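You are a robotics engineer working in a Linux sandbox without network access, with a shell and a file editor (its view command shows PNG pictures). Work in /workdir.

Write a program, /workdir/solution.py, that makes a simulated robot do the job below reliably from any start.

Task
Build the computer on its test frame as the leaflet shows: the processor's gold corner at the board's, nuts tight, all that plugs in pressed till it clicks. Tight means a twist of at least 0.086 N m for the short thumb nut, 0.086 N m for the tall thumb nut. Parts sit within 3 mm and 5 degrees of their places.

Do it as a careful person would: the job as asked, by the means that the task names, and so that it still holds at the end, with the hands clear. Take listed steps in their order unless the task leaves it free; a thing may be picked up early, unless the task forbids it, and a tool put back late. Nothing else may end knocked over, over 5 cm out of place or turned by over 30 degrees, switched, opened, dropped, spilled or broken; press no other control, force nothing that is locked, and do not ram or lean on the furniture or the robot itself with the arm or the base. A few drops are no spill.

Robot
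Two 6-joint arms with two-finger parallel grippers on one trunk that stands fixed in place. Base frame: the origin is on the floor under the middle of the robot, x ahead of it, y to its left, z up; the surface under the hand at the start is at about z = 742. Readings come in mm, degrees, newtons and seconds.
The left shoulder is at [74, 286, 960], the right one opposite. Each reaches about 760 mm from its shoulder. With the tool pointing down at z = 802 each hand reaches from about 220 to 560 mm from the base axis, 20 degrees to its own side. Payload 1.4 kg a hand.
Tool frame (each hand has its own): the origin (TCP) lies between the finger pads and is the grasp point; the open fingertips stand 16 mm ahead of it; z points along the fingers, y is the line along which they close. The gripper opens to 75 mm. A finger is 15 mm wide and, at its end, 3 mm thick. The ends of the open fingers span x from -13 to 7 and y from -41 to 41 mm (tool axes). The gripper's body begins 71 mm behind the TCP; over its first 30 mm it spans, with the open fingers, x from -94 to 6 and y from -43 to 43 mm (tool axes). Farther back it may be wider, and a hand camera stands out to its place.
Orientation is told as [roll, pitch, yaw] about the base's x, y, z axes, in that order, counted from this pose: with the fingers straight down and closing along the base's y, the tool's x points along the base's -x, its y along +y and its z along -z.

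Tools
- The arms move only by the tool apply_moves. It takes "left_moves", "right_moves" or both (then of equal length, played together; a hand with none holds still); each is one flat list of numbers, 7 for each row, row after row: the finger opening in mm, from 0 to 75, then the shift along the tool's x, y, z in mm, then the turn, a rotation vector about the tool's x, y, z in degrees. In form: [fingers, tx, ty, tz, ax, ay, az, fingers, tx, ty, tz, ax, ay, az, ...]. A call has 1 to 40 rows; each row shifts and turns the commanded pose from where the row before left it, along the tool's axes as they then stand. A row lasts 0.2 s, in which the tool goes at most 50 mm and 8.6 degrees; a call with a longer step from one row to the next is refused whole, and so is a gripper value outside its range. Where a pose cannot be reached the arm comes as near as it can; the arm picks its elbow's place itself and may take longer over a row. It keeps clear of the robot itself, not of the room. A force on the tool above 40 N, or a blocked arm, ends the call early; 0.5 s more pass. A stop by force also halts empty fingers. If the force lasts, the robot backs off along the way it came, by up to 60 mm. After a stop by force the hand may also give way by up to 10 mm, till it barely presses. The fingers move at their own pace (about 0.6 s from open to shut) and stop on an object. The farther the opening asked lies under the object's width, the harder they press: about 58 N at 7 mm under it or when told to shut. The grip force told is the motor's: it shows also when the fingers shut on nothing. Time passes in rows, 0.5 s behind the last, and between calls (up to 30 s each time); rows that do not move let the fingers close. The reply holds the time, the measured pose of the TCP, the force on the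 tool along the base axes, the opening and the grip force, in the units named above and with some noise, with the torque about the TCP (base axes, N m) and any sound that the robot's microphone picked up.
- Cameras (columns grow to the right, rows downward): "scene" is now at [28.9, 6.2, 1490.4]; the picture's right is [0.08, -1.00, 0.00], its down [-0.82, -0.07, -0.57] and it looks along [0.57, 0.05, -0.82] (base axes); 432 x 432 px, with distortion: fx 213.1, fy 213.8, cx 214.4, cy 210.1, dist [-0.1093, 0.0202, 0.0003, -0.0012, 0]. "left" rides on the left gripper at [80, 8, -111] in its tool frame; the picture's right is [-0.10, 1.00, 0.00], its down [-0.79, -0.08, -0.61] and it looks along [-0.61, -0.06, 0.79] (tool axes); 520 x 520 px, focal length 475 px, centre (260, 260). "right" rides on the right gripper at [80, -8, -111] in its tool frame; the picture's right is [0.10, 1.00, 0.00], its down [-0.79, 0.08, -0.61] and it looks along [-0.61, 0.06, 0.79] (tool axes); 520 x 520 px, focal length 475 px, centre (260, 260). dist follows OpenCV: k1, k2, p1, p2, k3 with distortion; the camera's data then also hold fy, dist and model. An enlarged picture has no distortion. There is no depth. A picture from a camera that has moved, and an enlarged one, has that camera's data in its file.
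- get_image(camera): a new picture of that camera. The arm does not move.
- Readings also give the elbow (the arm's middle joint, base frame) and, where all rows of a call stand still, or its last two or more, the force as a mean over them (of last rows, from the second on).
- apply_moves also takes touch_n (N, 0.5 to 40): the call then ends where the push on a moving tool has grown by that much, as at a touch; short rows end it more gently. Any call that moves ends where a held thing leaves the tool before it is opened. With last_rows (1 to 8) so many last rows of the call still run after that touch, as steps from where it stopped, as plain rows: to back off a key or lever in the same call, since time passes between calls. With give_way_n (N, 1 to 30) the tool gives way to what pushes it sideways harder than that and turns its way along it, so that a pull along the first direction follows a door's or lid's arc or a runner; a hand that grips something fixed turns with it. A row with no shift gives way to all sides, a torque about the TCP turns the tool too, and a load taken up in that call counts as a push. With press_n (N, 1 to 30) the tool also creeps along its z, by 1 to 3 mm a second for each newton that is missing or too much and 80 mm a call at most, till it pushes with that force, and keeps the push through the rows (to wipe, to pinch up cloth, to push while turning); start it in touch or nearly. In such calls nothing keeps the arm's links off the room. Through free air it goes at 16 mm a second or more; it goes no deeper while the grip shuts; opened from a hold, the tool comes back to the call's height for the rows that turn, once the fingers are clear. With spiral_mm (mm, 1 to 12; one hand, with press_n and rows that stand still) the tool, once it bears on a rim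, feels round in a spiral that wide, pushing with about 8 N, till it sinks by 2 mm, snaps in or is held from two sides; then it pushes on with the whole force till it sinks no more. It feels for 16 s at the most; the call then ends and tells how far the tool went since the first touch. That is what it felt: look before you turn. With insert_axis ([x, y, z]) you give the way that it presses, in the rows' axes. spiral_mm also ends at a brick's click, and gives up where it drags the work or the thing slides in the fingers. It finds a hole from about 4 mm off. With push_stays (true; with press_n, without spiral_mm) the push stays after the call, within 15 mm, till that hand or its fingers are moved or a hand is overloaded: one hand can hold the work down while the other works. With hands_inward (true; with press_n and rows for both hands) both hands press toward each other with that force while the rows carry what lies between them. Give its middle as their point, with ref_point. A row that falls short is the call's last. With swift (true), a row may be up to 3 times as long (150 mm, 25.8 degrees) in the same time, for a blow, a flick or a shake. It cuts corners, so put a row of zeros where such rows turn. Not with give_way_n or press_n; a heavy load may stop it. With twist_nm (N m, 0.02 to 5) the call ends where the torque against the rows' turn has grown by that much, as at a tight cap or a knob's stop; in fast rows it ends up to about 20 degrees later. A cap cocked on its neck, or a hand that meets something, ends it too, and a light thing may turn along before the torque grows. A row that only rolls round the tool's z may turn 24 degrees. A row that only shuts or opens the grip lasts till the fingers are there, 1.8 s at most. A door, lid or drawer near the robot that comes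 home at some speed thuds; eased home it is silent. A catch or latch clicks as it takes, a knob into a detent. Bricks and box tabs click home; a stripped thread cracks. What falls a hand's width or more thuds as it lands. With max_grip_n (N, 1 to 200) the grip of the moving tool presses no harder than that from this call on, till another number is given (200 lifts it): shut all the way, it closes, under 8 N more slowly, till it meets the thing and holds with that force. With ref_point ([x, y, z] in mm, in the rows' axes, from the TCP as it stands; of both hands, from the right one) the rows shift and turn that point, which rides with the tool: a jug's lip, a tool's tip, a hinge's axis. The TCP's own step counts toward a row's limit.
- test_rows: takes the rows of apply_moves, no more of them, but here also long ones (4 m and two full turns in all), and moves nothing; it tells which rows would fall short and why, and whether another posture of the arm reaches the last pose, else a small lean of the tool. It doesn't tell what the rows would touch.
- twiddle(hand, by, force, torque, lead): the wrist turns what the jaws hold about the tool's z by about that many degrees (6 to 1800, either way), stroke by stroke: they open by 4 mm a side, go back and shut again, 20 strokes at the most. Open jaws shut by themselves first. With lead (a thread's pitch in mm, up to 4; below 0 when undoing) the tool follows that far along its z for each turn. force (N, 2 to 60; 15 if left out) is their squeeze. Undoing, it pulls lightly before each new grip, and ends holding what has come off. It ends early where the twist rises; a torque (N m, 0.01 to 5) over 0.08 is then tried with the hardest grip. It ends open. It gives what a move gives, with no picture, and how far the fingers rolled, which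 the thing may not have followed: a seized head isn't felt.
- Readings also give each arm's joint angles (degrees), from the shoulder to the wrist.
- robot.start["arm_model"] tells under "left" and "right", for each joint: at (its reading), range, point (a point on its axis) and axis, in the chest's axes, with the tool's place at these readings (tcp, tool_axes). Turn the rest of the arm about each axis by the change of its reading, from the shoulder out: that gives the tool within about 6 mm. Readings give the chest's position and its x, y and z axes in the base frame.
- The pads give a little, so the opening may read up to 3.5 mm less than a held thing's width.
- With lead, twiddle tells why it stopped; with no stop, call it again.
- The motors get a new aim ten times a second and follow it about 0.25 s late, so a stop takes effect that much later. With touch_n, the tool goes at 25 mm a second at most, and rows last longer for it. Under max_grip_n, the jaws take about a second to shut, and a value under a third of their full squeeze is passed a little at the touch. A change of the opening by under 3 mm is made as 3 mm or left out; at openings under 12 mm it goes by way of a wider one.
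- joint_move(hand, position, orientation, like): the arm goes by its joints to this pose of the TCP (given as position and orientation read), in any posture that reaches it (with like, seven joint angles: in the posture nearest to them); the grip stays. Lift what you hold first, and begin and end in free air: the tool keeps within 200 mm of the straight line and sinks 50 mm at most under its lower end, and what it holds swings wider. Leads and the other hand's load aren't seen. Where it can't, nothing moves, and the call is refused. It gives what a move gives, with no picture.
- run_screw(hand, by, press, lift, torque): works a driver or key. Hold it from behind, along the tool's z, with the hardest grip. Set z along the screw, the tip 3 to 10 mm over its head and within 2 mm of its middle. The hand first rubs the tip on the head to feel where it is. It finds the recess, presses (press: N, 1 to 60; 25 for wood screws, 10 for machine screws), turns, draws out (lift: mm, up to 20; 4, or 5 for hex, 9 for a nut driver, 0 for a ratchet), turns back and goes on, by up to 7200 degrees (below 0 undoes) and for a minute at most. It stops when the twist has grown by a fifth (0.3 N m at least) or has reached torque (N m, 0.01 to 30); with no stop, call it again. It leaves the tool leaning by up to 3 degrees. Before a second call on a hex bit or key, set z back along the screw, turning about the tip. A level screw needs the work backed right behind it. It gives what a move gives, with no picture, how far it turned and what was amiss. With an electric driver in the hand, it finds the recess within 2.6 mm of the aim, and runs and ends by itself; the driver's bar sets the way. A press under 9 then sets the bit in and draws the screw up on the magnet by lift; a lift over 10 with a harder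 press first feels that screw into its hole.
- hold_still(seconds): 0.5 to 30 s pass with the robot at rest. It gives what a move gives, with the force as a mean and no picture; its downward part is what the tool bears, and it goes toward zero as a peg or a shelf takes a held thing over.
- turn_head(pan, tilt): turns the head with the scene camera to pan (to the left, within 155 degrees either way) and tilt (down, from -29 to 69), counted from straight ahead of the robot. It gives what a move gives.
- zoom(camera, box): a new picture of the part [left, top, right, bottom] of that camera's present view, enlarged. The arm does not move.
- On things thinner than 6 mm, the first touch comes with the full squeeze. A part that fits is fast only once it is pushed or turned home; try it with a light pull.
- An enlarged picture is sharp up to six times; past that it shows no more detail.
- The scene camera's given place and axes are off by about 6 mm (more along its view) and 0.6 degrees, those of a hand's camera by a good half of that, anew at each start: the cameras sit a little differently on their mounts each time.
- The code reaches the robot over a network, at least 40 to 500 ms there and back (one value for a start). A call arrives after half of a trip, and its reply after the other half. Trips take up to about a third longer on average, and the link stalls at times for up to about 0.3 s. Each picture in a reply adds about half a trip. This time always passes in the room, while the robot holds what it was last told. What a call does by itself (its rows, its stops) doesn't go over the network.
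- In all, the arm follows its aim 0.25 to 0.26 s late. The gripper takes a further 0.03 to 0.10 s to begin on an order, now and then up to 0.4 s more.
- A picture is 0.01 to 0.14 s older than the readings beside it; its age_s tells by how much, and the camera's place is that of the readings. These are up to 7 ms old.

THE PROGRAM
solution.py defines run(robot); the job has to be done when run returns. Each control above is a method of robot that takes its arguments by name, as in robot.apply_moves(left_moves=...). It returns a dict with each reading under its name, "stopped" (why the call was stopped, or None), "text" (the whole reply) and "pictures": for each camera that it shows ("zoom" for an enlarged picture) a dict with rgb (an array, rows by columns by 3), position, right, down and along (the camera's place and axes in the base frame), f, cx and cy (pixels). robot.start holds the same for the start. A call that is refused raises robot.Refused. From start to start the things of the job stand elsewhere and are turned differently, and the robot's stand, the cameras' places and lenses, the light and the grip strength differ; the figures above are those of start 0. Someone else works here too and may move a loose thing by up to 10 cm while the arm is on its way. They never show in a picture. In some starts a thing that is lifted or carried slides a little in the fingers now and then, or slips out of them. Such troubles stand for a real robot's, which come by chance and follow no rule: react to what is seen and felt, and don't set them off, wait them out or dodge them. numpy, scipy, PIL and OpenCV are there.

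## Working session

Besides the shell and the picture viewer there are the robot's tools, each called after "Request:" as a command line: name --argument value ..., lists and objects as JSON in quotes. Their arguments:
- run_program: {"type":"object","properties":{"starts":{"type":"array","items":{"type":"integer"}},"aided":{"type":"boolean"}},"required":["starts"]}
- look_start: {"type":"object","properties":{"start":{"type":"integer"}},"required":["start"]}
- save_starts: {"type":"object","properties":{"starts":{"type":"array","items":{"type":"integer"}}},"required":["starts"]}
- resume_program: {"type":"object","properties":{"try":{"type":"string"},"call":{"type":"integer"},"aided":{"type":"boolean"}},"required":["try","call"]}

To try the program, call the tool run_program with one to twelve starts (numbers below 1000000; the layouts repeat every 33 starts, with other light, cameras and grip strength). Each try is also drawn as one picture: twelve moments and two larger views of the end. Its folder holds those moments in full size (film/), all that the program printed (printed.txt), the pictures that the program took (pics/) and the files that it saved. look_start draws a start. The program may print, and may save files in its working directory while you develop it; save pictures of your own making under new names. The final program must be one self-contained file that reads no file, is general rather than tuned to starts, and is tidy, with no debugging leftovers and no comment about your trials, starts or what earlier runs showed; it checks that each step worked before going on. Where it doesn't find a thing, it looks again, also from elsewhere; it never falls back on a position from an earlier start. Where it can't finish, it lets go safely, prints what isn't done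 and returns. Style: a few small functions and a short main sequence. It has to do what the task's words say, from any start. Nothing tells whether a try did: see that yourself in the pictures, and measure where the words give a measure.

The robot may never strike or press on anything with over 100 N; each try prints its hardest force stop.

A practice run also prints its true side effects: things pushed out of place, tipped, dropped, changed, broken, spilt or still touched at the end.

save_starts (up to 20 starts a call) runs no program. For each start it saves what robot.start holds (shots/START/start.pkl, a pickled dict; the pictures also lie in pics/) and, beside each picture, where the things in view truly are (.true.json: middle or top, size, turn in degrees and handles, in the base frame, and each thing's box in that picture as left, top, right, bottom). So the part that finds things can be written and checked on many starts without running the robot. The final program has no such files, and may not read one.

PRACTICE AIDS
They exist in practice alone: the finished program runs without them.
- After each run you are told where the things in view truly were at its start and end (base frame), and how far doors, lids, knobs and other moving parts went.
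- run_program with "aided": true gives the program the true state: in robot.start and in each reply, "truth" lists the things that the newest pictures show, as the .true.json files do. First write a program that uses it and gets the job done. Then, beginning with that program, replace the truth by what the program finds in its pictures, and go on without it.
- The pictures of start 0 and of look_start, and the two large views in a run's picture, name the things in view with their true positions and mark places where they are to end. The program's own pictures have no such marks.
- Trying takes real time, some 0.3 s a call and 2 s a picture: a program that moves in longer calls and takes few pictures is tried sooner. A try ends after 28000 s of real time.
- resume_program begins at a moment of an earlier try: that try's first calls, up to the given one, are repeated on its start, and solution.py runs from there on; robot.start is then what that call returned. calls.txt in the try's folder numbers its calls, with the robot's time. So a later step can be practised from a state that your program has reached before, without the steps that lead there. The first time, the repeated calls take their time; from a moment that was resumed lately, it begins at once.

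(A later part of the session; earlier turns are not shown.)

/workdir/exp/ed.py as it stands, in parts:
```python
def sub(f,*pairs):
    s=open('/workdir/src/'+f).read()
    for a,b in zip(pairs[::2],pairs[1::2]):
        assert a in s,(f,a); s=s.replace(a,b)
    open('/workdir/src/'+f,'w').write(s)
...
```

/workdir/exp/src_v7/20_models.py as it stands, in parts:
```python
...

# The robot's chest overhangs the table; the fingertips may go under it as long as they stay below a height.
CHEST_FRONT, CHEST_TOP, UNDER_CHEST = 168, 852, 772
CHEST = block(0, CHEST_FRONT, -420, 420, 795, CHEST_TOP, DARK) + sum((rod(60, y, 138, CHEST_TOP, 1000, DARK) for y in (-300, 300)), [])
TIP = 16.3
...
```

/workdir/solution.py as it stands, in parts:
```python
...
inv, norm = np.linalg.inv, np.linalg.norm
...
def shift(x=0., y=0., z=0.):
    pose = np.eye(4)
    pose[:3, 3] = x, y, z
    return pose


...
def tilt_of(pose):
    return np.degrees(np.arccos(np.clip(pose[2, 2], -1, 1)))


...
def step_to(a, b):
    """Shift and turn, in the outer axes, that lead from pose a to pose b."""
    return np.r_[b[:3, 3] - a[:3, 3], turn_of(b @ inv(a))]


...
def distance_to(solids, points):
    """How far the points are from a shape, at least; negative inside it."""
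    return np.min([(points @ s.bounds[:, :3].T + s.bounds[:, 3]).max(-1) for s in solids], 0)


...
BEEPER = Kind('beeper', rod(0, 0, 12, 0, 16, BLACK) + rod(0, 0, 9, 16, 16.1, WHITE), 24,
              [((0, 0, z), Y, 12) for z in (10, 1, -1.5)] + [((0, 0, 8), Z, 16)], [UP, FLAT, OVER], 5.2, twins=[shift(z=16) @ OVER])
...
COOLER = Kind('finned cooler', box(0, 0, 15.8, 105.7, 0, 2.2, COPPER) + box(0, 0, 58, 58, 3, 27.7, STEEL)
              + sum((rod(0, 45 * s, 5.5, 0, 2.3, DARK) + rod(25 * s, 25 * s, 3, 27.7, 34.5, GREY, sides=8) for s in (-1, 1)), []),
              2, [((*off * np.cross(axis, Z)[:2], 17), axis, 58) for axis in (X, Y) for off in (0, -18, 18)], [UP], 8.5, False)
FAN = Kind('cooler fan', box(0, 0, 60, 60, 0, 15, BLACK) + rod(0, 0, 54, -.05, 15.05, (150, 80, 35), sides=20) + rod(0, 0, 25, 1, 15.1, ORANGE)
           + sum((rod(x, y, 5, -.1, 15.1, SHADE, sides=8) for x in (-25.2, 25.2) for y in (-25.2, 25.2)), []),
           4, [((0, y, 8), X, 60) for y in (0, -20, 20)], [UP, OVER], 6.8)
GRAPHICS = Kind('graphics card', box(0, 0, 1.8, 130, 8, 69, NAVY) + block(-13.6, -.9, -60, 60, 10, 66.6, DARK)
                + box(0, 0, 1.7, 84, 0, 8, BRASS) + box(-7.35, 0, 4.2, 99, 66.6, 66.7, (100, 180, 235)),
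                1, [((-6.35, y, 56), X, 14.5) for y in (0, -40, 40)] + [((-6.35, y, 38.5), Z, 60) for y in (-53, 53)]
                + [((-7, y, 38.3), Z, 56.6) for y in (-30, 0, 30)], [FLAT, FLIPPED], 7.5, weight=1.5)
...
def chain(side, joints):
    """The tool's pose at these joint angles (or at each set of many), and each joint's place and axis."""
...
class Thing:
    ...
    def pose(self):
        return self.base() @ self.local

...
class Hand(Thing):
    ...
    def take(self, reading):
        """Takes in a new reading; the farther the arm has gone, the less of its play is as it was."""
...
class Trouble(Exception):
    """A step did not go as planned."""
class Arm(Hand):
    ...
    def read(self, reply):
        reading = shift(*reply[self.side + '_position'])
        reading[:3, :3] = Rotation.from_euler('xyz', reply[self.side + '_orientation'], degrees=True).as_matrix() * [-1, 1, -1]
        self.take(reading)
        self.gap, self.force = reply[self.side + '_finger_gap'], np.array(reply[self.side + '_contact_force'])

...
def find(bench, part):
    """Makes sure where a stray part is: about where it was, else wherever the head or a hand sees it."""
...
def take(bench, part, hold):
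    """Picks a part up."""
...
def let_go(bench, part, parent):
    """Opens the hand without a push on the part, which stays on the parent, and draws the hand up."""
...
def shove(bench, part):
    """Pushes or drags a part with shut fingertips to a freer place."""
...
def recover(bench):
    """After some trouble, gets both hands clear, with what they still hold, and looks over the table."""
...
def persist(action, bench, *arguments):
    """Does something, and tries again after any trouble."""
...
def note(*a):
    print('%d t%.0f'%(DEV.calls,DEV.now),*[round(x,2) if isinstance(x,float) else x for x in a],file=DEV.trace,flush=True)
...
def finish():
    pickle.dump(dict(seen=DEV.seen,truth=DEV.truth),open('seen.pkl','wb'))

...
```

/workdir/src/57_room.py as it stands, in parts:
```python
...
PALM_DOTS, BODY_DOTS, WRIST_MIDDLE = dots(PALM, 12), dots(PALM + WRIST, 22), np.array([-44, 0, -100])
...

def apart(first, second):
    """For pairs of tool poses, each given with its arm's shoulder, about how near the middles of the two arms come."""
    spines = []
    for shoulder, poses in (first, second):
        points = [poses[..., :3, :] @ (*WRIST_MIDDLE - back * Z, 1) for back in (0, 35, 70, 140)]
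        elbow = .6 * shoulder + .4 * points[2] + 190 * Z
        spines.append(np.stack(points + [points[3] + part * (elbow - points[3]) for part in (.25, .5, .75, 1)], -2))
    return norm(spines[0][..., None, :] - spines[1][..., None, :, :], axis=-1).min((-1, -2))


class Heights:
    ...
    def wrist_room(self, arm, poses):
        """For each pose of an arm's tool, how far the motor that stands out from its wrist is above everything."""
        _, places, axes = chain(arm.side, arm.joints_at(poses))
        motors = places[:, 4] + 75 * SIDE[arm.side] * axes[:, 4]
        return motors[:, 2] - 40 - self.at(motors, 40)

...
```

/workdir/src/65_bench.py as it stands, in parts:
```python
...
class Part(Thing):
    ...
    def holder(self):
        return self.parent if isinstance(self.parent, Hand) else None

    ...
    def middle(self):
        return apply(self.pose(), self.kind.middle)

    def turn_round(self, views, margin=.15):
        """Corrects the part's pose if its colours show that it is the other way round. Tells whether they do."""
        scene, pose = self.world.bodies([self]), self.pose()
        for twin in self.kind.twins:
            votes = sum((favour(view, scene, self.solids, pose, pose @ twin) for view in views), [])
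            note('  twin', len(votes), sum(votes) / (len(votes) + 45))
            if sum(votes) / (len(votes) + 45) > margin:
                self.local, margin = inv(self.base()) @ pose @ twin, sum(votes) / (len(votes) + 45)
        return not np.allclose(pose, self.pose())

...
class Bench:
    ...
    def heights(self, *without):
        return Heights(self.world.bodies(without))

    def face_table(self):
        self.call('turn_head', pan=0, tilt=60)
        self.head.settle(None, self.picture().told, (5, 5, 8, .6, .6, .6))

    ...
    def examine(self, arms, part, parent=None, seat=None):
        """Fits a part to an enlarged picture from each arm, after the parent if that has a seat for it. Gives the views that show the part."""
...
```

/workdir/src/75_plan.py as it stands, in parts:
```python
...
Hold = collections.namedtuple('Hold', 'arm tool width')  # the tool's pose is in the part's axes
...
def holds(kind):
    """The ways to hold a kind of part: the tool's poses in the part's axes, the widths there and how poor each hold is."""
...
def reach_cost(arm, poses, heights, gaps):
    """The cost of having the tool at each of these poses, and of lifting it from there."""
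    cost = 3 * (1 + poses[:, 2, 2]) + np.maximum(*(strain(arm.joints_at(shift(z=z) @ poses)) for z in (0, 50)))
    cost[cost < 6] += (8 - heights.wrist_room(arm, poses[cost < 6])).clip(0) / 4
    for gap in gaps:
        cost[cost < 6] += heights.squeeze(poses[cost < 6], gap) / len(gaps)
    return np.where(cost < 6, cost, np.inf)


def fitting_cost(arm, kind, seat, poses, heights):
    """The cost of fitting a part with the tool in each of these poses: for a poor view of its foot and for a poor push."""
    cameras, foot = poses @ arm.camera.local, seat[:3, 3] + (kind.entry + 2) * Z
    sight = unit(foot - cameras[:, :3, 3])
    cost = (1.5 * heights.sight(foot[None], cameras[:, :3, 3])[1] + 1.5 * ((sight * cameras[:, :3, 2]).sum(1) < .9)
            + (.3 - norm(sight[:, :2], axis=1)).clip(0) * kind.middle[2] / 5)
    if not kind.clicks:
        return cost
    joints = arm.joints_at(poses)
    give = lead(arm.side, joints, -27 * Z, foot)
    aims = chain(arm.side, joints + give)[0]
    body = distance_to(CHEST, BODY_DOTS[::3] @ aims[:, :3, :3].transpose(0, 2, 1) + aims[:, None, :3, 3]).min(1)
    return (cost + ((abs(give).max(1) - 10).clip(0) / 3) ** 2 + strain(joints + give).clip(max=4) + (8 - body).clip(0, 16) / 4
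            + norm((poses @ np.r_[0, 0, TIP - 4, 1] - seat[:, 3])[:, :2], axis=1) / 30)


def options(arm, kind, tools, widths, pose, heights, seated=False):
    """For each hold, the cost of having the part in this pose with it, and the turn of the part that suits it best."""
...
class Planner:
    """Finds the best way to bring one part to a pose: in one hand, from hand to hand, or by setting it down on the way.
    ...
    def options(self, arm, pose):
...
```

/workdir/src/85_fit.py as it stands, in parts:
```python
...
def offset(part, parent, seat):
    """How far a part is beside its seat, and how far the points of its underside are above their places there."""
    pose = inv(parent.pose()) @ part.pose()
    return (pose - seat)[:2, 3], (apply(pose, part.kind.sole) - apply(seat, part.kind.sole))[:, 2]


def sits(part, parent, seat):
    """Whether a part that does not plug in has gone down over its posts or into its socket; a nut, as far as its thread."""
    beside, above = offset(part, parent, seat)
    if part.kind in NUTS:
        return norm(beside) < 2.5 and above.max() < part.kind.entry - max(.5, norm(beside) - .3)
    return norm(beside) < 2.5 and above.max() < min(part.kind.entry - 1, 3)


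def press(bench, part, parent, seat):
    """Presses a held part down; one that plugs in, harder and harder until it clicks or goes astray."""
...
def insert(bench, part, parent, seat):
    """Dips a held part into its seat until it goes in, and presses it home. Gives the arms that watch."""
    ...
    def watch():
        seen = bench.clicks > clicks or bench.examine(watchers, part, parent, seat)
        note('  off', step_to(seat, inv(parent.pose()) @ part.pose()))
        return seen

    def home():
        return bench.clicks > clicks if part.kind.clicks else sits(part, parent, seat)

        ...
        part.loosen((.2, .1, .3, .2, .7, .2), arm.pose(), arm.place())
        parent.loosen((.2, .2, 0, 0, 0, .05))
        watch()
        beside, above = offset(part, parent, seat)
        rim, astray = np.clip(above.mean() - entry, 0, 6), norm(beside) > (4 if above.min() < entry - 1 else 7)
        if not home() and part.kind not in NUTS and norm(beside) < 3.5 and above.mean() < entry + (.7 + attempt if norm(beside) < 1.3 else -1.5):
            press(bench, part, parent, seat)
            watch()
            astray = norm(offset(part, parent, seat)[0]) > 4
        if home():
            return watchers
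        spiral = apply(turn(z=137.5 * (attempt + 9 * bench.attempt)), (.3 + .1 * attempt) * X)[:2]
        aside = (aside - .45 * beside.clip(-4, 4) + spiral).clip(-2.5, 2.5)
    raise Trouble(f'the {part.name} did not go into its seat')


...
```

View /tmp/m.png

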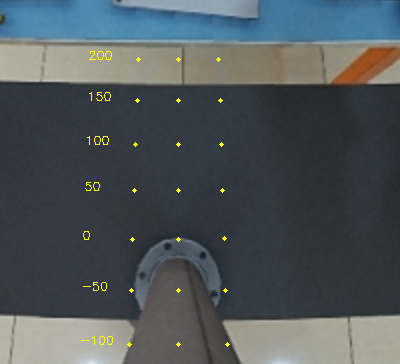

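```bash
cd /workdir; cat > /tmp/e.py <<'EOF'
exec(open('/workdir/exp/ed.py').read())
sub('65_bench.py',"margin=.15","margin=.22")
sub('20_models.py',"""CHEST_FRONT, CHEST_TOP, UNDER_CHEST = 168, 852, 772
""","""CHEST_FRONT, CHEST_TOP, UNDER_CHEST, MAST = 168, 852, 772, (-45, 0)
""","# The robot's chest overhangs the table; the fingertips may go under it as long as they stay below a height.","# The robot's chest overhangs the table; the fingertips may go under it as long as they stay below a height. The head's mast stands on it.")
sub('57_room.py',"""def apart(first, second):""","""def body_at(poses):
    \"\"\"Points on the gripper's body for each of many tool poses.\"\"\"
    return BODY_DOTS[::3] @ poses[:, :3, :3].transpose(0, 2, 1) + poses[:, None, :3, 3]


def apart(first, second):""")
sub('75_plan.py',"""    cost[cost < 6] += (8 - heights.wrist_room(arm, poses[cost < 6])).clip(0) / 4
""","""    cost[cost < 6] += (8 - heights.wrist_room(arm, poses[cost < 6])).clip(0) / 4
    cost[cost < 6] += (130 - norm(body_at(poses[cost < 6])[..., :2] - MAST, axis=2).min(1)).clip(0) / 12
""","""    aims = chain(arm.side, joints + give)[0]
    body = distance_to(CHEST, BODY_DOTS[::3] @ aims[:, :3, :3].transpose(0, 2, 1) + aims[:, None, :3, 3]).min(1)
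""","""    body = distance_to(CHEST, body_at(chain(arm.side, joints + give)[0])).min(1)
""","""            + norm((poses @ np.r_[0, 0, TIP - 4, 1] - seat[:, 3])[:, :2], axis=1) / 30)""","""            + (off_centre(poses, seat) / 20) ** 2)""",
"""def fitting_cost(""","""def off_centre(tools, seat):
    \"\"\"How far beside the middle of a seat the fingertips push, with the tool at a pose or at each of many.\"\"\"
    return norm((tools @ np.r_[0, 0, TIP - 4, 1] - seat[:, 3])[..., :2], axis=-1)


def fitting_cost(""")
sub('85_fit.py',"""            watch()
            astray = norm(offset(part, parent, seat)[0]) > 4
""","""            watch()
            beside, above = offset(part, parent, seat)
            astray = norm(beside) > 4
            if part.kind.clicks and not home() and not astray and above.max() < entry - 2 and off_centre(arm.pose(), part.pose()) > 25:
                let_go(bench, part, parent)
                raise Trouble(f'the {part.name} has to be pressed nearer to its middle')
""")
EOF
python /tmp/e.py
cat > exp/r8.py <<'EOF'
TRIES=3
def cycle(bench,part,home,k):
    tools,widths,poor=holds(GRAPHICS); arm=bench.arms[1]
    want=[(0,71.3),(0,64.3),(0,71.3),(20,71.3),(0,71.3),(0,64.3),(0,71.3)][k]
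    if part.stray: find(bench,part)
    cost,_=Planner(bench,part).options(arm,part.pose())
    tilt=np.degrees(np.arccos(np.clip(-tools[:,2,2],-1,1)))
    c=np.where(np.isfinite(cost)&(widths==14.5),cost/3+abs(tilt-want[0])+abs(tools[:,2,3]-want[1])+abs(tools[:,1,3])/5,np.inf); j=c.argmin()
    note('CYCLE',k,tools[j][:3,3],tilt[j],c[j],poor[j])
    take(bench,part,Hold(arm,tools[j],14.5))
    bench.examine([arm],part); note('  inhand',step_to(inv(tools[j]),part.local))
    GRAPHICS.clicks,GRAPHICS.entry=False,24
    global post_watcher
    post_watcher=lambda b,p,pose:(p.holder(),)
    try: insert(bench,part,bench.trays[1],home)
    except Trouble as e: note('ins',e)
    GRAPHICS.clicks,GRAPHICS.entry=True,7.5
    let_go(bench,part,None)
def run(robot):
    try:
        bench=Bench(robot); bench.face_table(); persist(survey,bench); persist(calibrate,bench,bench.arms)
        part=next(p for p in bench.parts if p.kind is GRAPHICS)
        for k in range(7):
            try: cycle(bench,part,shift(96.6),k)
            except Exception as e:
                note('TROUBLE',e if isinstance(e,Trouble) else traceback.format_exc()[-400:]); bench.attempt=1
                with contextlib.suppress(Exception): recover(bench)
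                bench.attempt=0
                if part.holder(): break
            finish()
        for kind in (BEEPER,TALL_NUT,FAN,COOLER):
            p=next(p for p in bench.parts if p.kind is kind)
            try:
                note('STEP',0,kind.name); find(bench,p); a=p.pose(); note('before',p.middle(),tilt_of(a))
                shove(bench,p); note('expected',p.middle()); find(bench,p); note('found',p.middle(),tilt_of(p.pose()))
            except Exception as e:
                note('TROUBLE',e if isinstance(e,Trouble) else traceback.format_exc()[-400:]); bench.attempt=1
                with contextlib.suppress(Exception): recover(bench)
                bench.attempt=0
            finish()
        persist(stand_down,bench)
    except Exception:
        print(traceback.format_exc()[-400:])
    finish()
EOF
cp solution.py exp/sol_028.py; python exp/build.py exp/r8.py
```

```text
(no output)
```

Request:
run_program --starts '[6,8,12,3]' --aided true

```text
start 6: the program ran to its end; ended at 528 s after 306 calls; force stops 3, the hardest at 41 N; side effects: none; picture: runs/029_start6/film.png
truly, at the start (base frame, mm): test frame middle [462.0, -139.0, 758.0], turned -1.0 degrees; main board middle [515.0, 203.0, 779.0], turned -88.0 degrees; processor middle [287.0, 139.0, 758.0], turned 2.0 degrees; finned cooler middle [233.0, -257.0, 763.0], turned -176.0 degrees; power supply middle [486.0, -448.0, 788.0], turned 98.0 degrees; short thumb nut middle [228.0, 289.0, 750.0], turned 93.0 degrees; tall thumb nut middle [374.0, 321.0, 748.0], turned 72.0 degrees; memory module middle [425.0, -292.0, 766.0], turned -90.0 degrees; solid state drive middle [570.0, -293.0, 798.0], turned -90.0 degrees; aerial middle [585.0, -398.0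, 802.0], turned -90.0 degrees; short thumb nut middle [274.0, 186.0, 755.0], turned -59.0 degrees; tall thumb nut middle [360.0, 215.0, 754.0], turned 178.0 degrees; memory module middle [425.0, -334.0, 766.0], turned -90.0 degrees; solid state drive middle [570.0, -338.0, 798.0], turned -90.0 degrees; graphics card middle [425.0, -381.0, 782.0], turned -90.0 degrees; cooler fan middle [290.0, -448.0, 755.0], turned -90.0 degrees
truly, at the end (base frame, mm): test frame middle [463.0, -135.0, 758.0], turned 1.0 degrees; main board middle [515.0, 203.0, 779.0], turned -88.0 degrees; processor middle [287.0, 139.0, 758.0], turned 2.0 degrees; finned cooler middle [248.0, -252.0, 763.0], turned -161.0 degrees; power supply middle [527.0, -396.0, 785.0], turned 92.0 degrees; short thumb nut middle [228.0, 289.0, 750.0], turned 93.0 degrees; tall thumb nut middle [374.0, 321.0, 748.0], turned 72.0 degrees; memory module middle [449.0, -278.0, 766.0], turned -89.0 degrees; solid state drive middle [594.0, -274.0, 798.0], turned -89.0 degrees; short thumb nut middle [274.0, 186.0, 755.0], turned -59.0 degrees; tall thumb nut middle [360.0, 215.0, 754.0], turned 178.0 degrees; memory module middle [450.0, -319.0, 766.0], turned -89.0 degrees; solid state drive middle [595.0, -319.0, 798.0], turned -89.0 degrees; aerial middle [613.0, -433.0, 802.0], turned -88.0 degrees; graphics card middle [447.0, -337.0, 782.0], turned -89.0 degrees; cooler fan middle [325.0, -358.0, 755.0], turned -102.0 degrees

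start 8: the program ran to its end; ended at 621 s after 392 calls; force stops 0; side effects: none; picture: runs/029_start8/film.png
truly, at the start (base frame, mm): test frame middle [448.0, -21.0, 758.0], turned -5.0 degrees; main board middle [573.0, 269.0, 779.0], turned -88.0 degrees; processor middle [345.0, 205.0, 758.0], turned 2.0 degrees; finned cooler middle [385.0, -286.0, 765.0], turned 180.0 degrees; power supply middle [505.0, -387.0, 788.0], turned -92.0 degrees; short thumb nut middle [368.0, 351.0, 756.0], turned -91.0 degrees; tall thumb nut middle [462.0, 346.0, 755.0], turned 75.0 degrees; memory module middle [496.0, -225.0, 766.0], turned -92.0 degrees; solid state drive middle [641.0, -230.0, 798.0], turned -92.0 degrees; aerial middle [652.0, -336.0, 802.0], turned -92.0 degrees; short thumb nut middle [280.0, 273.0, 749.0], turned -15.0 degrees; tall thumb nut middle [428.0, 293.0, 755.0], turned 129.0 degrees; memory module middle [495.0, -267.0, 766.0], turned -92.0 degrees; solid state drive middle [639.0, -275.0, 798.0], turned -92.0 degrees; aerial middle [650.0, -391.0, 802.0], turned -92.0 degrees; graphics card middle [493.0, -314.0, 782.0], turned -92.0 degrees
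truly, at the end (base frame, mm): test frame middle [448.0, -21.0, 758.0], turned -5.0 degrees; main board middle [573.0, 268.0, 779.0], turned -88.0 degrees; processor middle [345.0, 205.0, 758.0], turned 2.0 degrees; finned cooler middle [378.0, -269.0, 765.0], turned -172.0 degrees; power supply middle [505.0, -386.0, 788.0], turned -92.0 degrees; short thumb nut middle [364.0, 351.0, 755.0], turned 179.0 degrees; tall thumb nut middle [450.0, 304.0, 754.0], turned -103.0 degrees; memory module middle [496.0, -224.0, 766.0], turned -92.0 degrees; solid state drive middle [641.0, -230.0, 798.0], turned -92.0 degrees; aerial middle [652.0, -336.0, 802.0], turned -92.0 degrees; short thumb nut middle [280.0, 273.0, 749.0], turned -15.0 degrees; tall thumb nut middle [430.0, 294.0, 755.0], turned 55.0 degrees; memory module middle [495.0, -266.0, 766.0], turned -92.0 degrees; solid state drive middle [639.0, -275.0, 798.0], turned -92.0 degrees; aerial middle [650.0, -390.0, 802.0], turned -92.0 degrees; graphics card middle [492.0, -314.0, 782.0], turned -92.0 degrees

start 12: the program ran to its end; ended at 714 s after 386 calls; force stops 0; side effects: none; picture: runs/029_start12/film.png
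truly, at the start (base frame, mm): test frame middle [484.0, 10.0, 758.0], turned 0.0 degrees; main board middle [569.0, 239.0, 779.0], turned -91.0 degrees; processor middle [338.0, 189.0, 758.0], turned -1.0 degrees; finned cooler middle [281.0, -229.0, 759.0], turned -3.0 degrees; power supply middle [523.0, -371.0, 788.0], turned 102.0 degrees; short thumb nut middle [371.0, 371.0, 750.0], turned -178.0 degrees; tall thumb nut middle [425.0, 358.0, 748.0], turned -89.0 degrees; memory module middle [495.0, -222.0, 766.0], turned -91.0 degrees; solid state drive middle [640.0, -225.0, 798.0], turned -91.0 degrees; aerial middle [653.0, -331.0, 802.0], turned -91.0 degrees; short thumb nut middle [282.0, 330.0, 750.0], turned -90.0 degrees; tall thumb nut middle [418.0, 204.0, 755.0], turned -66.0 degrees; memory module middle [495.0, -264.0, 766.0], turned -91.0 degrees; solid state drive middle [639.0, -270.0, 798.0], turned -91.0 degrees; graphics card middle [494.0, -312.0, 782.0], turned -91.0 degrees; cooler fan middle [458.0, -150.0, 749.0], turned 92.0 degrees
truly, at the end (base frame, mm): test frame middle [484.0, 10.0, 758.0], turned 0.0 degrees; main board middle [569.0, 239.0, 779.0], turned -91.0 degrees; processor middle [338.0, 188.0, 758.0], turned 2.0 degrees; finned cooler middle [290.0, -201.0, 759.0], turned 2.0 degrees; power supply middle [523.0, -371.0, 788.0], turned 102.0 degrees; short thumb nut middle [371.0, 371.0, 750.0], turned -178.0 degrees; tall thumb nut middle [425.0, 358.0, 748.0], turned -89.0 degrees; memory module middle [495.0, -222.0, 766.0], turned -91.0 degrees; solid state drive middle [640.0, -225.0, 798.0], turned -91.0 degrees; aerial middle [653.0, -331.0, 802.0], turned -91.0 degrees; short thumb nut middle [282.0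, 330.0, 750.0], turned -90.0 degrees; tall thumb nut middle [407.0, 190.0, 754.0], turned -152.0 degrees; memory module middle [495.0, -264.0, 766.0], turned -91.0 degrees; solid state drive middle [639.0, -270.0, 798.0], turned -91.0 degrees; aerial middle [652.0, -386.0, 802.0], turned -91.0 degrees; graphics card middle [493.0, -312.0, 782.0], turned -91.0 degrees

start 3: the program ran to its end; ended at 517 s after 267 calls; force stops 5, the hardest at 56 N; side effects: none; picture: runs/029_start3/film.png
truly, at the start (base frame, mm): test frame middle [549.0, -93.0, 758.0], turned -86.0 degrees; main board middle [569.0, 205.0, 779.0], turned -95.0 degrees; processor middle [335.0, 171.0, 758.0], turned -5.0 degrees; finned cooler middle [305.0, -438.0, 765.0], turned 37.0 degrees; power supply middle [490.0, -454.0, 788.0], turned -90.0 degrees; short thumb nut middle [267.0, 270.0, 750.0], turned 123.0 degrees; tall thumb nut middle [362.0, 288.0, 755.0], turned -106.0 degrees; memory module middle [475.0, -292.0, 766.0], turned -90.0 degrees; solid state drive middle [620.0, -293.0, 798.0], turned -90.0 degrees; aerial middle [635.0, -398.0, 802.0], turned -90.0 degrees; short thumb nut middle [273.0, 151.0, 750.0], turned -135.0 degrees; tall thumb nut middle [401.0, 194.0, 755.0], turned 92.0 degrees; memory module middle [475.0, -334.0, 766.0], turned -90.0 degrees; solid state drive middle [620.0, -338.0, 798.0], turned -90.0 degrees; graphics card middle [475.0, -381.0, 782.0], turned -90.0 degrees; cooler fan middle [340.0, -113.0, 749.0], turned -163.0 degrees
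truly, at the end (base frame, mm): test frame middle [549.0, -93.0, 758.0], turned -86.0 degrees; main board middle [568.0, 205.0, 779.0], turned -95.0 degrees; processor middle [335.0, 171.0, 758.0], turned -5.0 degrees; finned cooler middle [347.0, -412.0, 765.0], turned 31.0 degrees; power supply middle [493.0, -408.0, 787.0], turned -90.0 degrees; short thumb nut middle [267.0, 270.0, 750.0], turned 123.0 degrees; tall thumb nut middle [360.0, 289.0, 754.0], turned 179.0 degrees; memory module middle [475.0, -292.0, 766.0], turned -90.0 degrees; solid state drive middle [620.0, -293.0, 798.0], turned -90.0 degrees; aerial middle [635.0, -397.0, 802.0], turned -90.0 degrees; short thumb nut middle [273.0, 151.0, 750.0], turned -135.0 degrees; tall thumb nut middle [413.0, 176.0, 754.0], turned 111.0 degrees; memory module middle [475.0, -335.0, 766.0], turned -90.0 degrees; solid state drive middle [620.0, -338.0, 798.0], turned -90.0 degrees; aerial middle [635.0, -452.0, 802.0], turned -90.0 degrees; graphics card middle [481.0, -325.0, 786.0], turned 90.0 degrees
```

```bash
cd /workdir && ls runs | tail -12 && for r in runs/029_start*; do echo "== $r"; ls $r | head -20; grep -nE "CYCLE|left the tool|TROUBLE|stopped|inhand|before|expected|found" $r/trace.txt | cut -c1-220 | head -90; done
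```

```text
027_start14
027_start18
027_start2
027_start9
028_start12
028_start6
028_start8
028_start9
029_start12
029_start3
029_start6
029_start8
== runs/029_start12
calls.txt
film
film.png
pics
printed.txt
seen.pkl
solution.py
trace.txt
38:29 t89 CYCLE 0 [-6.3  0.  71.3] 0.0 0.24 0.24
51:39 t103   inhand [ 0.1  0.2 -1.2 -0.1  0.1  0.1]
85:56 t122 CYCLE 1 [-6.3  0.  65.3] 0.0 1.3 0.31
101:69 t134   inhand [-1.3  0.1 -2.3 -0.  -0.5  0.2]
135:86 t153 CYCLE 2 [-6.3  0.  71.3] 0.0 0.31 0.24
149:97 t163   inhand [ 1.1  0.1 -0.5 -0.1  0.  -0.1]
173:110 t178 CYCLE 3 [-6.3 -5.6 71.3] 20.0 1.31 0.27
186:121 t189   inhand [-0.6  0.1 -1.2  0.1  0.1  0.2]
219:140 t209    . apply r n6 p[ 486.  -319.9  836.6] F[0.  0.3 1.6] g0.0 right joints allow a turn about the tool's z of: [120.0, -120.0] stopped in row 6 (right hand): the held thing left the tool; the commanded pose is
221:140 t209 TROUBLE ):
246:162 t237 CYCLE 4 [-6.3  0.  71.3] 0.0 0.33 0.24
259:173 t252   inhand [ 0.3  0.  -0.6 -0.1 -0.   0.1]
283:186 t267 CYCLE 5 [-6.3  0.  65.3] 0.0 1.29 0.31
296:197 t277   inhand [-0.1  0.1 -1.5 -0.  -0.1  0.1]
331:215 t298 CYCLE 6 [-6.3  0.  71.3] 0.0 0.29 0.24
344:226 t308   inhand [-1.   0.1 -2.  -0.  -0.2  0.1]
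388:249 t345 before [313.2 230.1 754.7] 89.19
409:267 t385 expected [278.3 115.3 747.9]
428:293 t437 found [320.1 212.8 754.3] 89.94
438:300 t465 before [413.1 199.1 754.5] 84.77
462:320 t519 expected [432.7  86.8 756.3]
477:332 t546 found [405.1 186.2 754.8] 84.81
486:339 t571 before [ 456.4 -156.2  748. ] 0.18
502:353 t614 expected [ 485.3 -164.3  749.6]
512:361 t641 found [ 487.6 -160.9  748.5] 0.06
518:367 t655 before [ 275.5 -232.9  758.5] 1.26
532:379 t692 expected [ 285.9 -198.5  759.3]
539:385 t704 found [ 287.1 -206.4  759.5] 0.38
== runs/029_start3
calls.txt
film
film.png
pics
printed.txt
seen.pkl
solution.py
trace.txt
33:29 t81 CYCLE 0 [-6.3  0.  71.3] 0.0 0.17 0.24
50:42 t98   inhand [ 0.7  0.1 -2.1 -0.   0.2  0.1]
154:92 t144 CYCLE 1 [-6.3  0.  65.3] 0.0 1.17 0.31
160:95 t147 TROUBLE the graphics card is not as it was
175:117 t172 CYCLE 2 [-6.3 15.  64.7] 60.0 inf 0.4
176:118 t182    . apply r n33 p[ 439.2 -416.5  823.6] F[-4.7  0.   3.9] g25.2 right joints allow a turn about the tool's z of: [0.0, -80.0] stops so far: 1, the hardest at 48 N stopped in row 26 (right hand): the force o
177:118 t182 TROUBLE stopped in row 26 (right hand): the force on the tool passed its limit at 48 N (the readings are from after the stop); the commanded pose is now the measured one
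184:124 t188 CYCLE 3 [-6.3 15.  64.7] 60.0 inf 0.4
185:125 t193    . apply r n28 p[ 497.  -409.3  835.6] F[11.  -0.7  3. ] g25.2 right joints allow a turn about the tool's z of: [0.0, -80.0] stops so far: 2, the hardest at 52 N stopped in row 22 (right hand): the force o
186:125 t193 TROUBLE stopped in row 22 (right hand): the force on the tool passed its limit at 52 N (the readings are from after the stop); the commanded pose is now the measured one
193:131 t200 CYCLE 4 [-6.3 15.  64.7] 60.0 inf 0.4
194:132 t205    . apply r n27 p[ 520.5 -401.6  834.6] F[ 7.4 -0.4  2.3] g25.5 right joints allow a turn about the tool's z of: [0.0, -80.0] stops so far: 3, the hardest at 52 N stopped in row 22 (right hand): the force o
195:132 t205 TROUBLE stopped in row 22 (right hand): the force on the tool passed its limit at 51 N (the readings are from after the stop); the commanded pose is now the measured one
204:149 t214 CYCLE 5 [-6.3 15.  64.7] 60.0 inf 0.4
205:150 t223    . apply r n33 p[ 433.8 -407.2  833. ] F[2.  0.4 2. ] g25.2 right joints allow a turn about the tool's z of: [0.0, -80.0] stops so far: 4, the hardest at 56 N stopped in row 25 (right hand): the force on t
206:150 t223 TROUBLE stopped in row 25 (right hand): the force on the tool passed its limit at 56 N (the readings are from after the stop); the commanded pose is now the measured one
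213:156 t229 CYCLE 6 [-6.3 15.  64.7] 60.0 inf 0.4
214:157 t234    . apply r n28 p[ 448.6 -396.8  833.7] F[5.4 2.1 1.5] g25.2 right joints allow a turn about the tool's z of: [0.0, -80.0] stops so far: 5, the hardest at 56 N stopped in row 20 (right hand): the force on t
215:157 t234 TROUBLE stopped in row 20 (right hand): the force on the tool passed its limit at 48 N (the readings are from after the stop); the commanded pose is now the measured one
232:170 t258 before [284.1 214.7 748.9] 91.01
246:181 t288 expected [277.6 191.6 748. ]
253:187 t297 found [271.6 189.  748.9] 88.19
262:193 t312 before [406.9 187.7 754.5] 84.74
277:205 t345 expected [396.6 147.4 752.9]
285:212 t368 found [417.8 169.6 754.4] 85.1
291:218 t383 before [ 339.  -120.1  748.7] 0.52
310:234 t431 expected [367.9 -67.5 749.6]
319:241 t453 found [376.4 -93.5 748.6] 0.15
329:247 t467 before [ 303.2 -444.6  767.5] 0.25
344:260 t499 expected [ 341.  -415.   765.6]
353:266 t508 found [ 346.8 -418.   763.1] 0.62
== runs/029_start6
calls.txt
film
film.png
pics
printed.txt
seen.pkl
solution.py
trace.txt
35:29 t85 CYCLE 0 [-6.3  0.  71.3] 0.0 0.12 0.24
49:39 t99   inhand [ 0.4  0.1 -0.8 -0.  -0.2  0.2]
74:52 t113 CYCLE 1 [-6.3  0.  65.3] 0.0 1.16 0.31
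88:62 t122   inhand [-0.1  0.  -1.2 -0.   0.  -0. ]
194:109 t172 CYCLE 2 [-6.3  0.  71.3] 0.0 0.11 0.24
200:112 t175 TROUBLE the graphics card is not as it was
214:134 t202 CYCLE 3 [-6.3 15.  64.7] 60.0 inf 0.4
215:135 t212    . apply r n29 p[ 535.3 -360.4  849.8] F[-1.1 -0.3  0.4] g22.1 right joints allow a turn about the tool's z of: [0.0, -10.0] stops so far: 1, the hardest at 40 N stopped in row 21 (right hand): the force o
216:135 t212 TROUBLE stopped in row 21 (right hand): the force on the tool passed its limit at 40 N (the readings are from after the stop); the commanded pose is now the measured one
224:151 t222 CYCLE 4 [-6.3 15.  64.7] 60.0 inf 0.4
225:152 t236    . apply r n40 p[ 590.9 -400.6  869.8] F[-13.5  -3.1   1.8] g25.2 right joints allow a turn about the tool's z of: [0.0, 0.0] stops so far: 2, the hardest at 41 N stopped in row 40 (right hand): the force 
226:152 t236 TROUBLE stopped in row 40 (right hand): the force on the tool passed its limit at 41 N (the readings are from after the stop); the commanded pose is now the measured one
235:169 t249 CYCLE 5 [-6.3 15.  64.7] 60.0 inf 0.4
240:173 t265 TROUBLE the graphics card is not as it was
253:185 t286 CYCLE 6 [-6.3 15.  64.7] 60.0 inf 0.4
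254:186 t299    . apply r n40 p[ 547.7 -245.3  776.4] F[ 7.6  1.2 -4.3] g24.5 right joints allow a turn about the tool's z of: [10.0, -10.0] stops so far: 3, the hardest at 41 N stopped in row 40 (right hand): the force 
255:186 t299 TROUBLE stopped in row 40 (right hand): the force on the tool passed its limit at 40 N (the readings are from after the stop); the commanded pose is now the measured one
275:208 t330 before [507.9  41.4 748.4] 89.7
296:226 t372 expected [390.   63.7 747.8]
304:232 t384 found [408.3  46.2 748.8] 88.85
313:238 t398 before [361.8 221.1 754.6] 85.04
327:250 t429 expected [375.  194.2 755.1]
335:256 t441 found [361.7 220.7 754.9] 84.8
342:263 t460 before [ 321.7 -431.7  754.9] 0.23
359:279 t495 expected [ 315.3 -354.   755.8]
367:285 t505 found [ 327.6 -351.5  754.7] 0.37
373:289 t517 TROUBLE a pose was out of reach
== runs/029_start8
calls.txt
film
film.png
pics
printed.txt
seen.pkl
solution.py
trace.txt
35:29 t79 CYCLE 0 [-6.3  0.  71.3] 0.0 0.18 0.24
49:40 t92   inhand [ 0.8  0.1 -1.1 -0.   0.1  0.1]
77:54 t107 CYCLE 1 [-6.3  0.  65.3] 0.0 1.22 0.31
89:64 t116    . apply r n4 p[ 489.1 -319.4  859.2] F[-0.6 -0.1  0.2] g0.0 right joints allow a turn about the tool's z of: [120.0, -120.0] stopped in row 4 (right hand): the held thing left the tool; the commanded pose i
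90:64 t116 TROUBLE the graphics card has slipped out of the hand
107:86 t139 CYCLE 2 [-6.3  0.  71.3] 0.0 0.19 0.24
120:97 t155   inhand [ 0.6  0.  -1.4 -0.  -0.3 -0.1]
163:117 t174 CYCLE 3 [-6.3 -5.6 71.3] 20.0 1.31 0.27
175:127 t183   inhand [-1.4 -0.2 -0.7  0.2 -0.1  0. ]
282:185 t233 CYCLE 4 [-6.3  0.  71.3] 0.0 0.25 0.24
294:195 t242   inhand [ 0.   0.  -1.1 -0.  -0.2  0.2]
327:211 t258 CYCLE 5 [-6.3  0.  65.3] 0.0 1.22 0.31
340:222 t267   inhand [ 1.6  0.1 -1.5  0.   0.2  0.1]
384:243 t289 CYCLE 6 [-6.3  0.  71.3] 0.0 0.2 0.24
397:254 t298   inhand [ 0.4  0.  -0.8 -0.  -0.2  0.3]
450:280 t335 before [444.5 175.2 754.4] 89.07
468:293 t364 expected [396.6 171.9 754.3]
476:299 t374 found [398.8 173.2 754.7] 89.18
485:305 t390 before [457.4 342.4 755.3] 85.11
504:321 t425 expected [459.1 252.4 755.2]
519:333 t451 found [448.  299.9 754.3] 85.54
526:340 t470 before [ 287.6 -375.5  755.3] 6.78
542:354 t501 expected [ 283.1 -309.6  749.6]
547:360 t512 found [ 276.9 -310.8  750.5] 0.38
557:368 t540 before [ 380.3 -289.9  765.6] 1.07
573:382 t582 expected [ 361.  -266.8  765.4]
581:390 t608 found [ 373.5 -273.5  765.8] 0.27
```

```bash
cd /workdir && cat exp/r8.py && cat exp/r3.py && cat exp/build.py && cat exp/tr.sh && wc -l src/*
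```

```text
TRIES=3
def cycle(bench,part,home,k):
    tools,widths,poor=holds(GRAPHICS); arm=bench.arms[1]
    want=[(0,71.3),(0,64.3),(0,71.3),(20,71.3),(0,71.3),(0,64.3),(0,71.3)][k]
    if part.stray: find(bench,part)
    cost,_=Planner(bench,part).options(arm,part.pose())
    tilt=np.degrees(np.arccos(np.clip(-tools[:,2,2],-1,1)))
    c=np.where(np.isfinite(cost)&(widths==14.5),cost/3+abs(tilt-want[0])+abs(tools[:,2,3]-want[1])+abs(tools[:,1,3])/5,np.inf); j=c.argmin()
    note('CYCLE',k,tools[j][:3,3],tilt[j],c[j],poor[j])
    take(bench,part,Hold(arm,tools[j],14.5))
    bench.examine([arm],part); note('  inhand',step_to(inv(tools[j]),part.local))
    GRAPHICS.clicks,GRAPHICS.entry=False,24
    global post_watcher
    post_watcher=lambda b,p,pose:(p.holder(),)
    try: insert(bench,part,bench.trays[1],home)
    except Trouble as e: note('ins',e)
    GRAPHICS.clicks,GRAPHICS.entry=True,7.5
    let_go(bench,part,None)
def run(robot):
    try:
        bench=Bench(robot); bench.face_table(); persist(survey,bench); persist(calibrate,bench,bench.arms)
        part=next(p for p in bench.parts if p.kind is GRAPHICS)
        for k in range(7):
            try: cycle(bench,part,shift(96.6),k)
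            except Exception as e:
                note('TROUBLE',e if isinstance(e,Trouble) else traceback.format_exc()[-400:]); bench.attempt=1
                with contextlib.suppress(Exception): recover(bench)
                bench.attempt=0
                if part.holder(): break
            finish()
        for kind in (BEEPER,TALL_NUT,FAN,COOLER):
            p=next(p for p in bench.parts if p.kind is kind)
            try:
                note('STEP',0,kind.name); find(bench,p); a=p.pose(); note('before',p.middle(),tilt_of(a))
                shove(bench,p); note('expected',p.middle()); find(bench,p); note('found',p.middle(),tilt_of(p.pose()))
            except Exception as e:
                note('TROUBLE',e if isinstance(e,Trouble) else traceback.format_exc()[-400:]); bench.attempt=1
                with contextlib.suppress(Exception): recover(bench)
                bench.attempt=0
            finish()
        persist(stand_down,bench)
    except Exception:
        print(traceback.format_exc()[-400:])
    finish()
TRIES=5
def run(robot):
    try:
        if STATE: bench=restore_state(robot,STATE); first=int(TAG)
        else:
            bench=Bench(robot); bench.face_table(); persist(survey,bench); save_state(bench,'s'); first=0; persist(calibrate,bench,bench.arms)
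            persist(bring_frame_near,bench)
        for i,(kind,on_board,seat) in list(enumerate(STEPS))[first:globals().get('LAST',99)]:
            note('STEP',i,kind.name); save_state(bench,str(i))
            part=next(p for p in bench.parts if p.kind is kind and not p.fitted)
            try: persist(mount,bench,part,bench.board if on_board else bench.frame,seat)
            except Exception as e:
                note('FAILED',i,e); print(i,str(e)[:70])
                if i==0: break
                with contextlib.suppress(Exception): recover(bench); stand_down(bench)
                for arm in bench.arms:
                    if arm.load: arm.load.put(None,arm.load.pose(),(1,)*6); arm.load.solids=None; arm.release()
                part.fitted=True
            finish()
        persist(stand_down,bench); note('STEP',20,'end')
    except Exception:
        print(traceback.format_exc()[-400:])
    finish()
# build.py script.py [run tag]  -> solution.py (dev build; with a saved state embedded for resume)
import sys,glob,base64,zlib,pickle
s=''.join(open(f).read() for f in sorted(glob.glob('/workdir/src/[0-9]*.py')))
if len(sys.argv)>1:
    s+=open('/workdir/exp/dev.py').read()+'\nSTATE=None\n'
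    if len(sys.argv)>2:
        raw=open(f'/workdir/runs/{sys.argv[2]}/state_{sys.argv[3]}.pkl','rb').read(); print('resume at call',pickle.loads(raw)['calls'])
        s+='STATE=pickle.loads(zlib.decompress(base64.b64decode(%r))); TAG=%r\n'%(base64.b64encode(zlib.compress(raw)).decode(),sys.argv[3])
    s+=open(sys.argv[1]).read()
compile(s,'solution.py','exec'); open('/workdir/solution.py','w').write(s)
# tr.sh run [from] [to] [level]   level 0: notes only, 1: + moves, 2: + fits
awk -v a=${2:-0} -v b=${3:-99999} -v l=${4:-0} '$1>=a && $1<=b { if ($3=="~" && l<2 && !($0 ~ / 0\.0 \[/ && l==1)) next; if ($3=="." && l<1 && $0 !~ /stop|ound|reach|twid/) next; print }' /workdir/runs/$1/trace.txt | sed -e "s/ [a-z]* joints allow[^]]*]//g; s/\[ */[/g; s/  */ /g; s/\. / /g; s/\.\]/]/g; s/ \]/]/g; s/-0 /0 /g; s/ apply//; s/np\.[a-z]*64//g" | cut -c1-${W:-200}
   125 src/10_geom.py
    78 src/20_models.py
    86 src/25_parts.py
   204 src/30_vision.py
    56 src/40_kin.py
   230 src/50_world.py
   181 src/55_search.py
    85 src/57_room.py
   153 src/60_arm.py
   163 src/65_bench.py
    79 src/70_find.py
   334 src/75_plan.py
   327 src/80_skills.py
   159 src/85_fit.py
    73 src/90_main.py
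  2333 total
```

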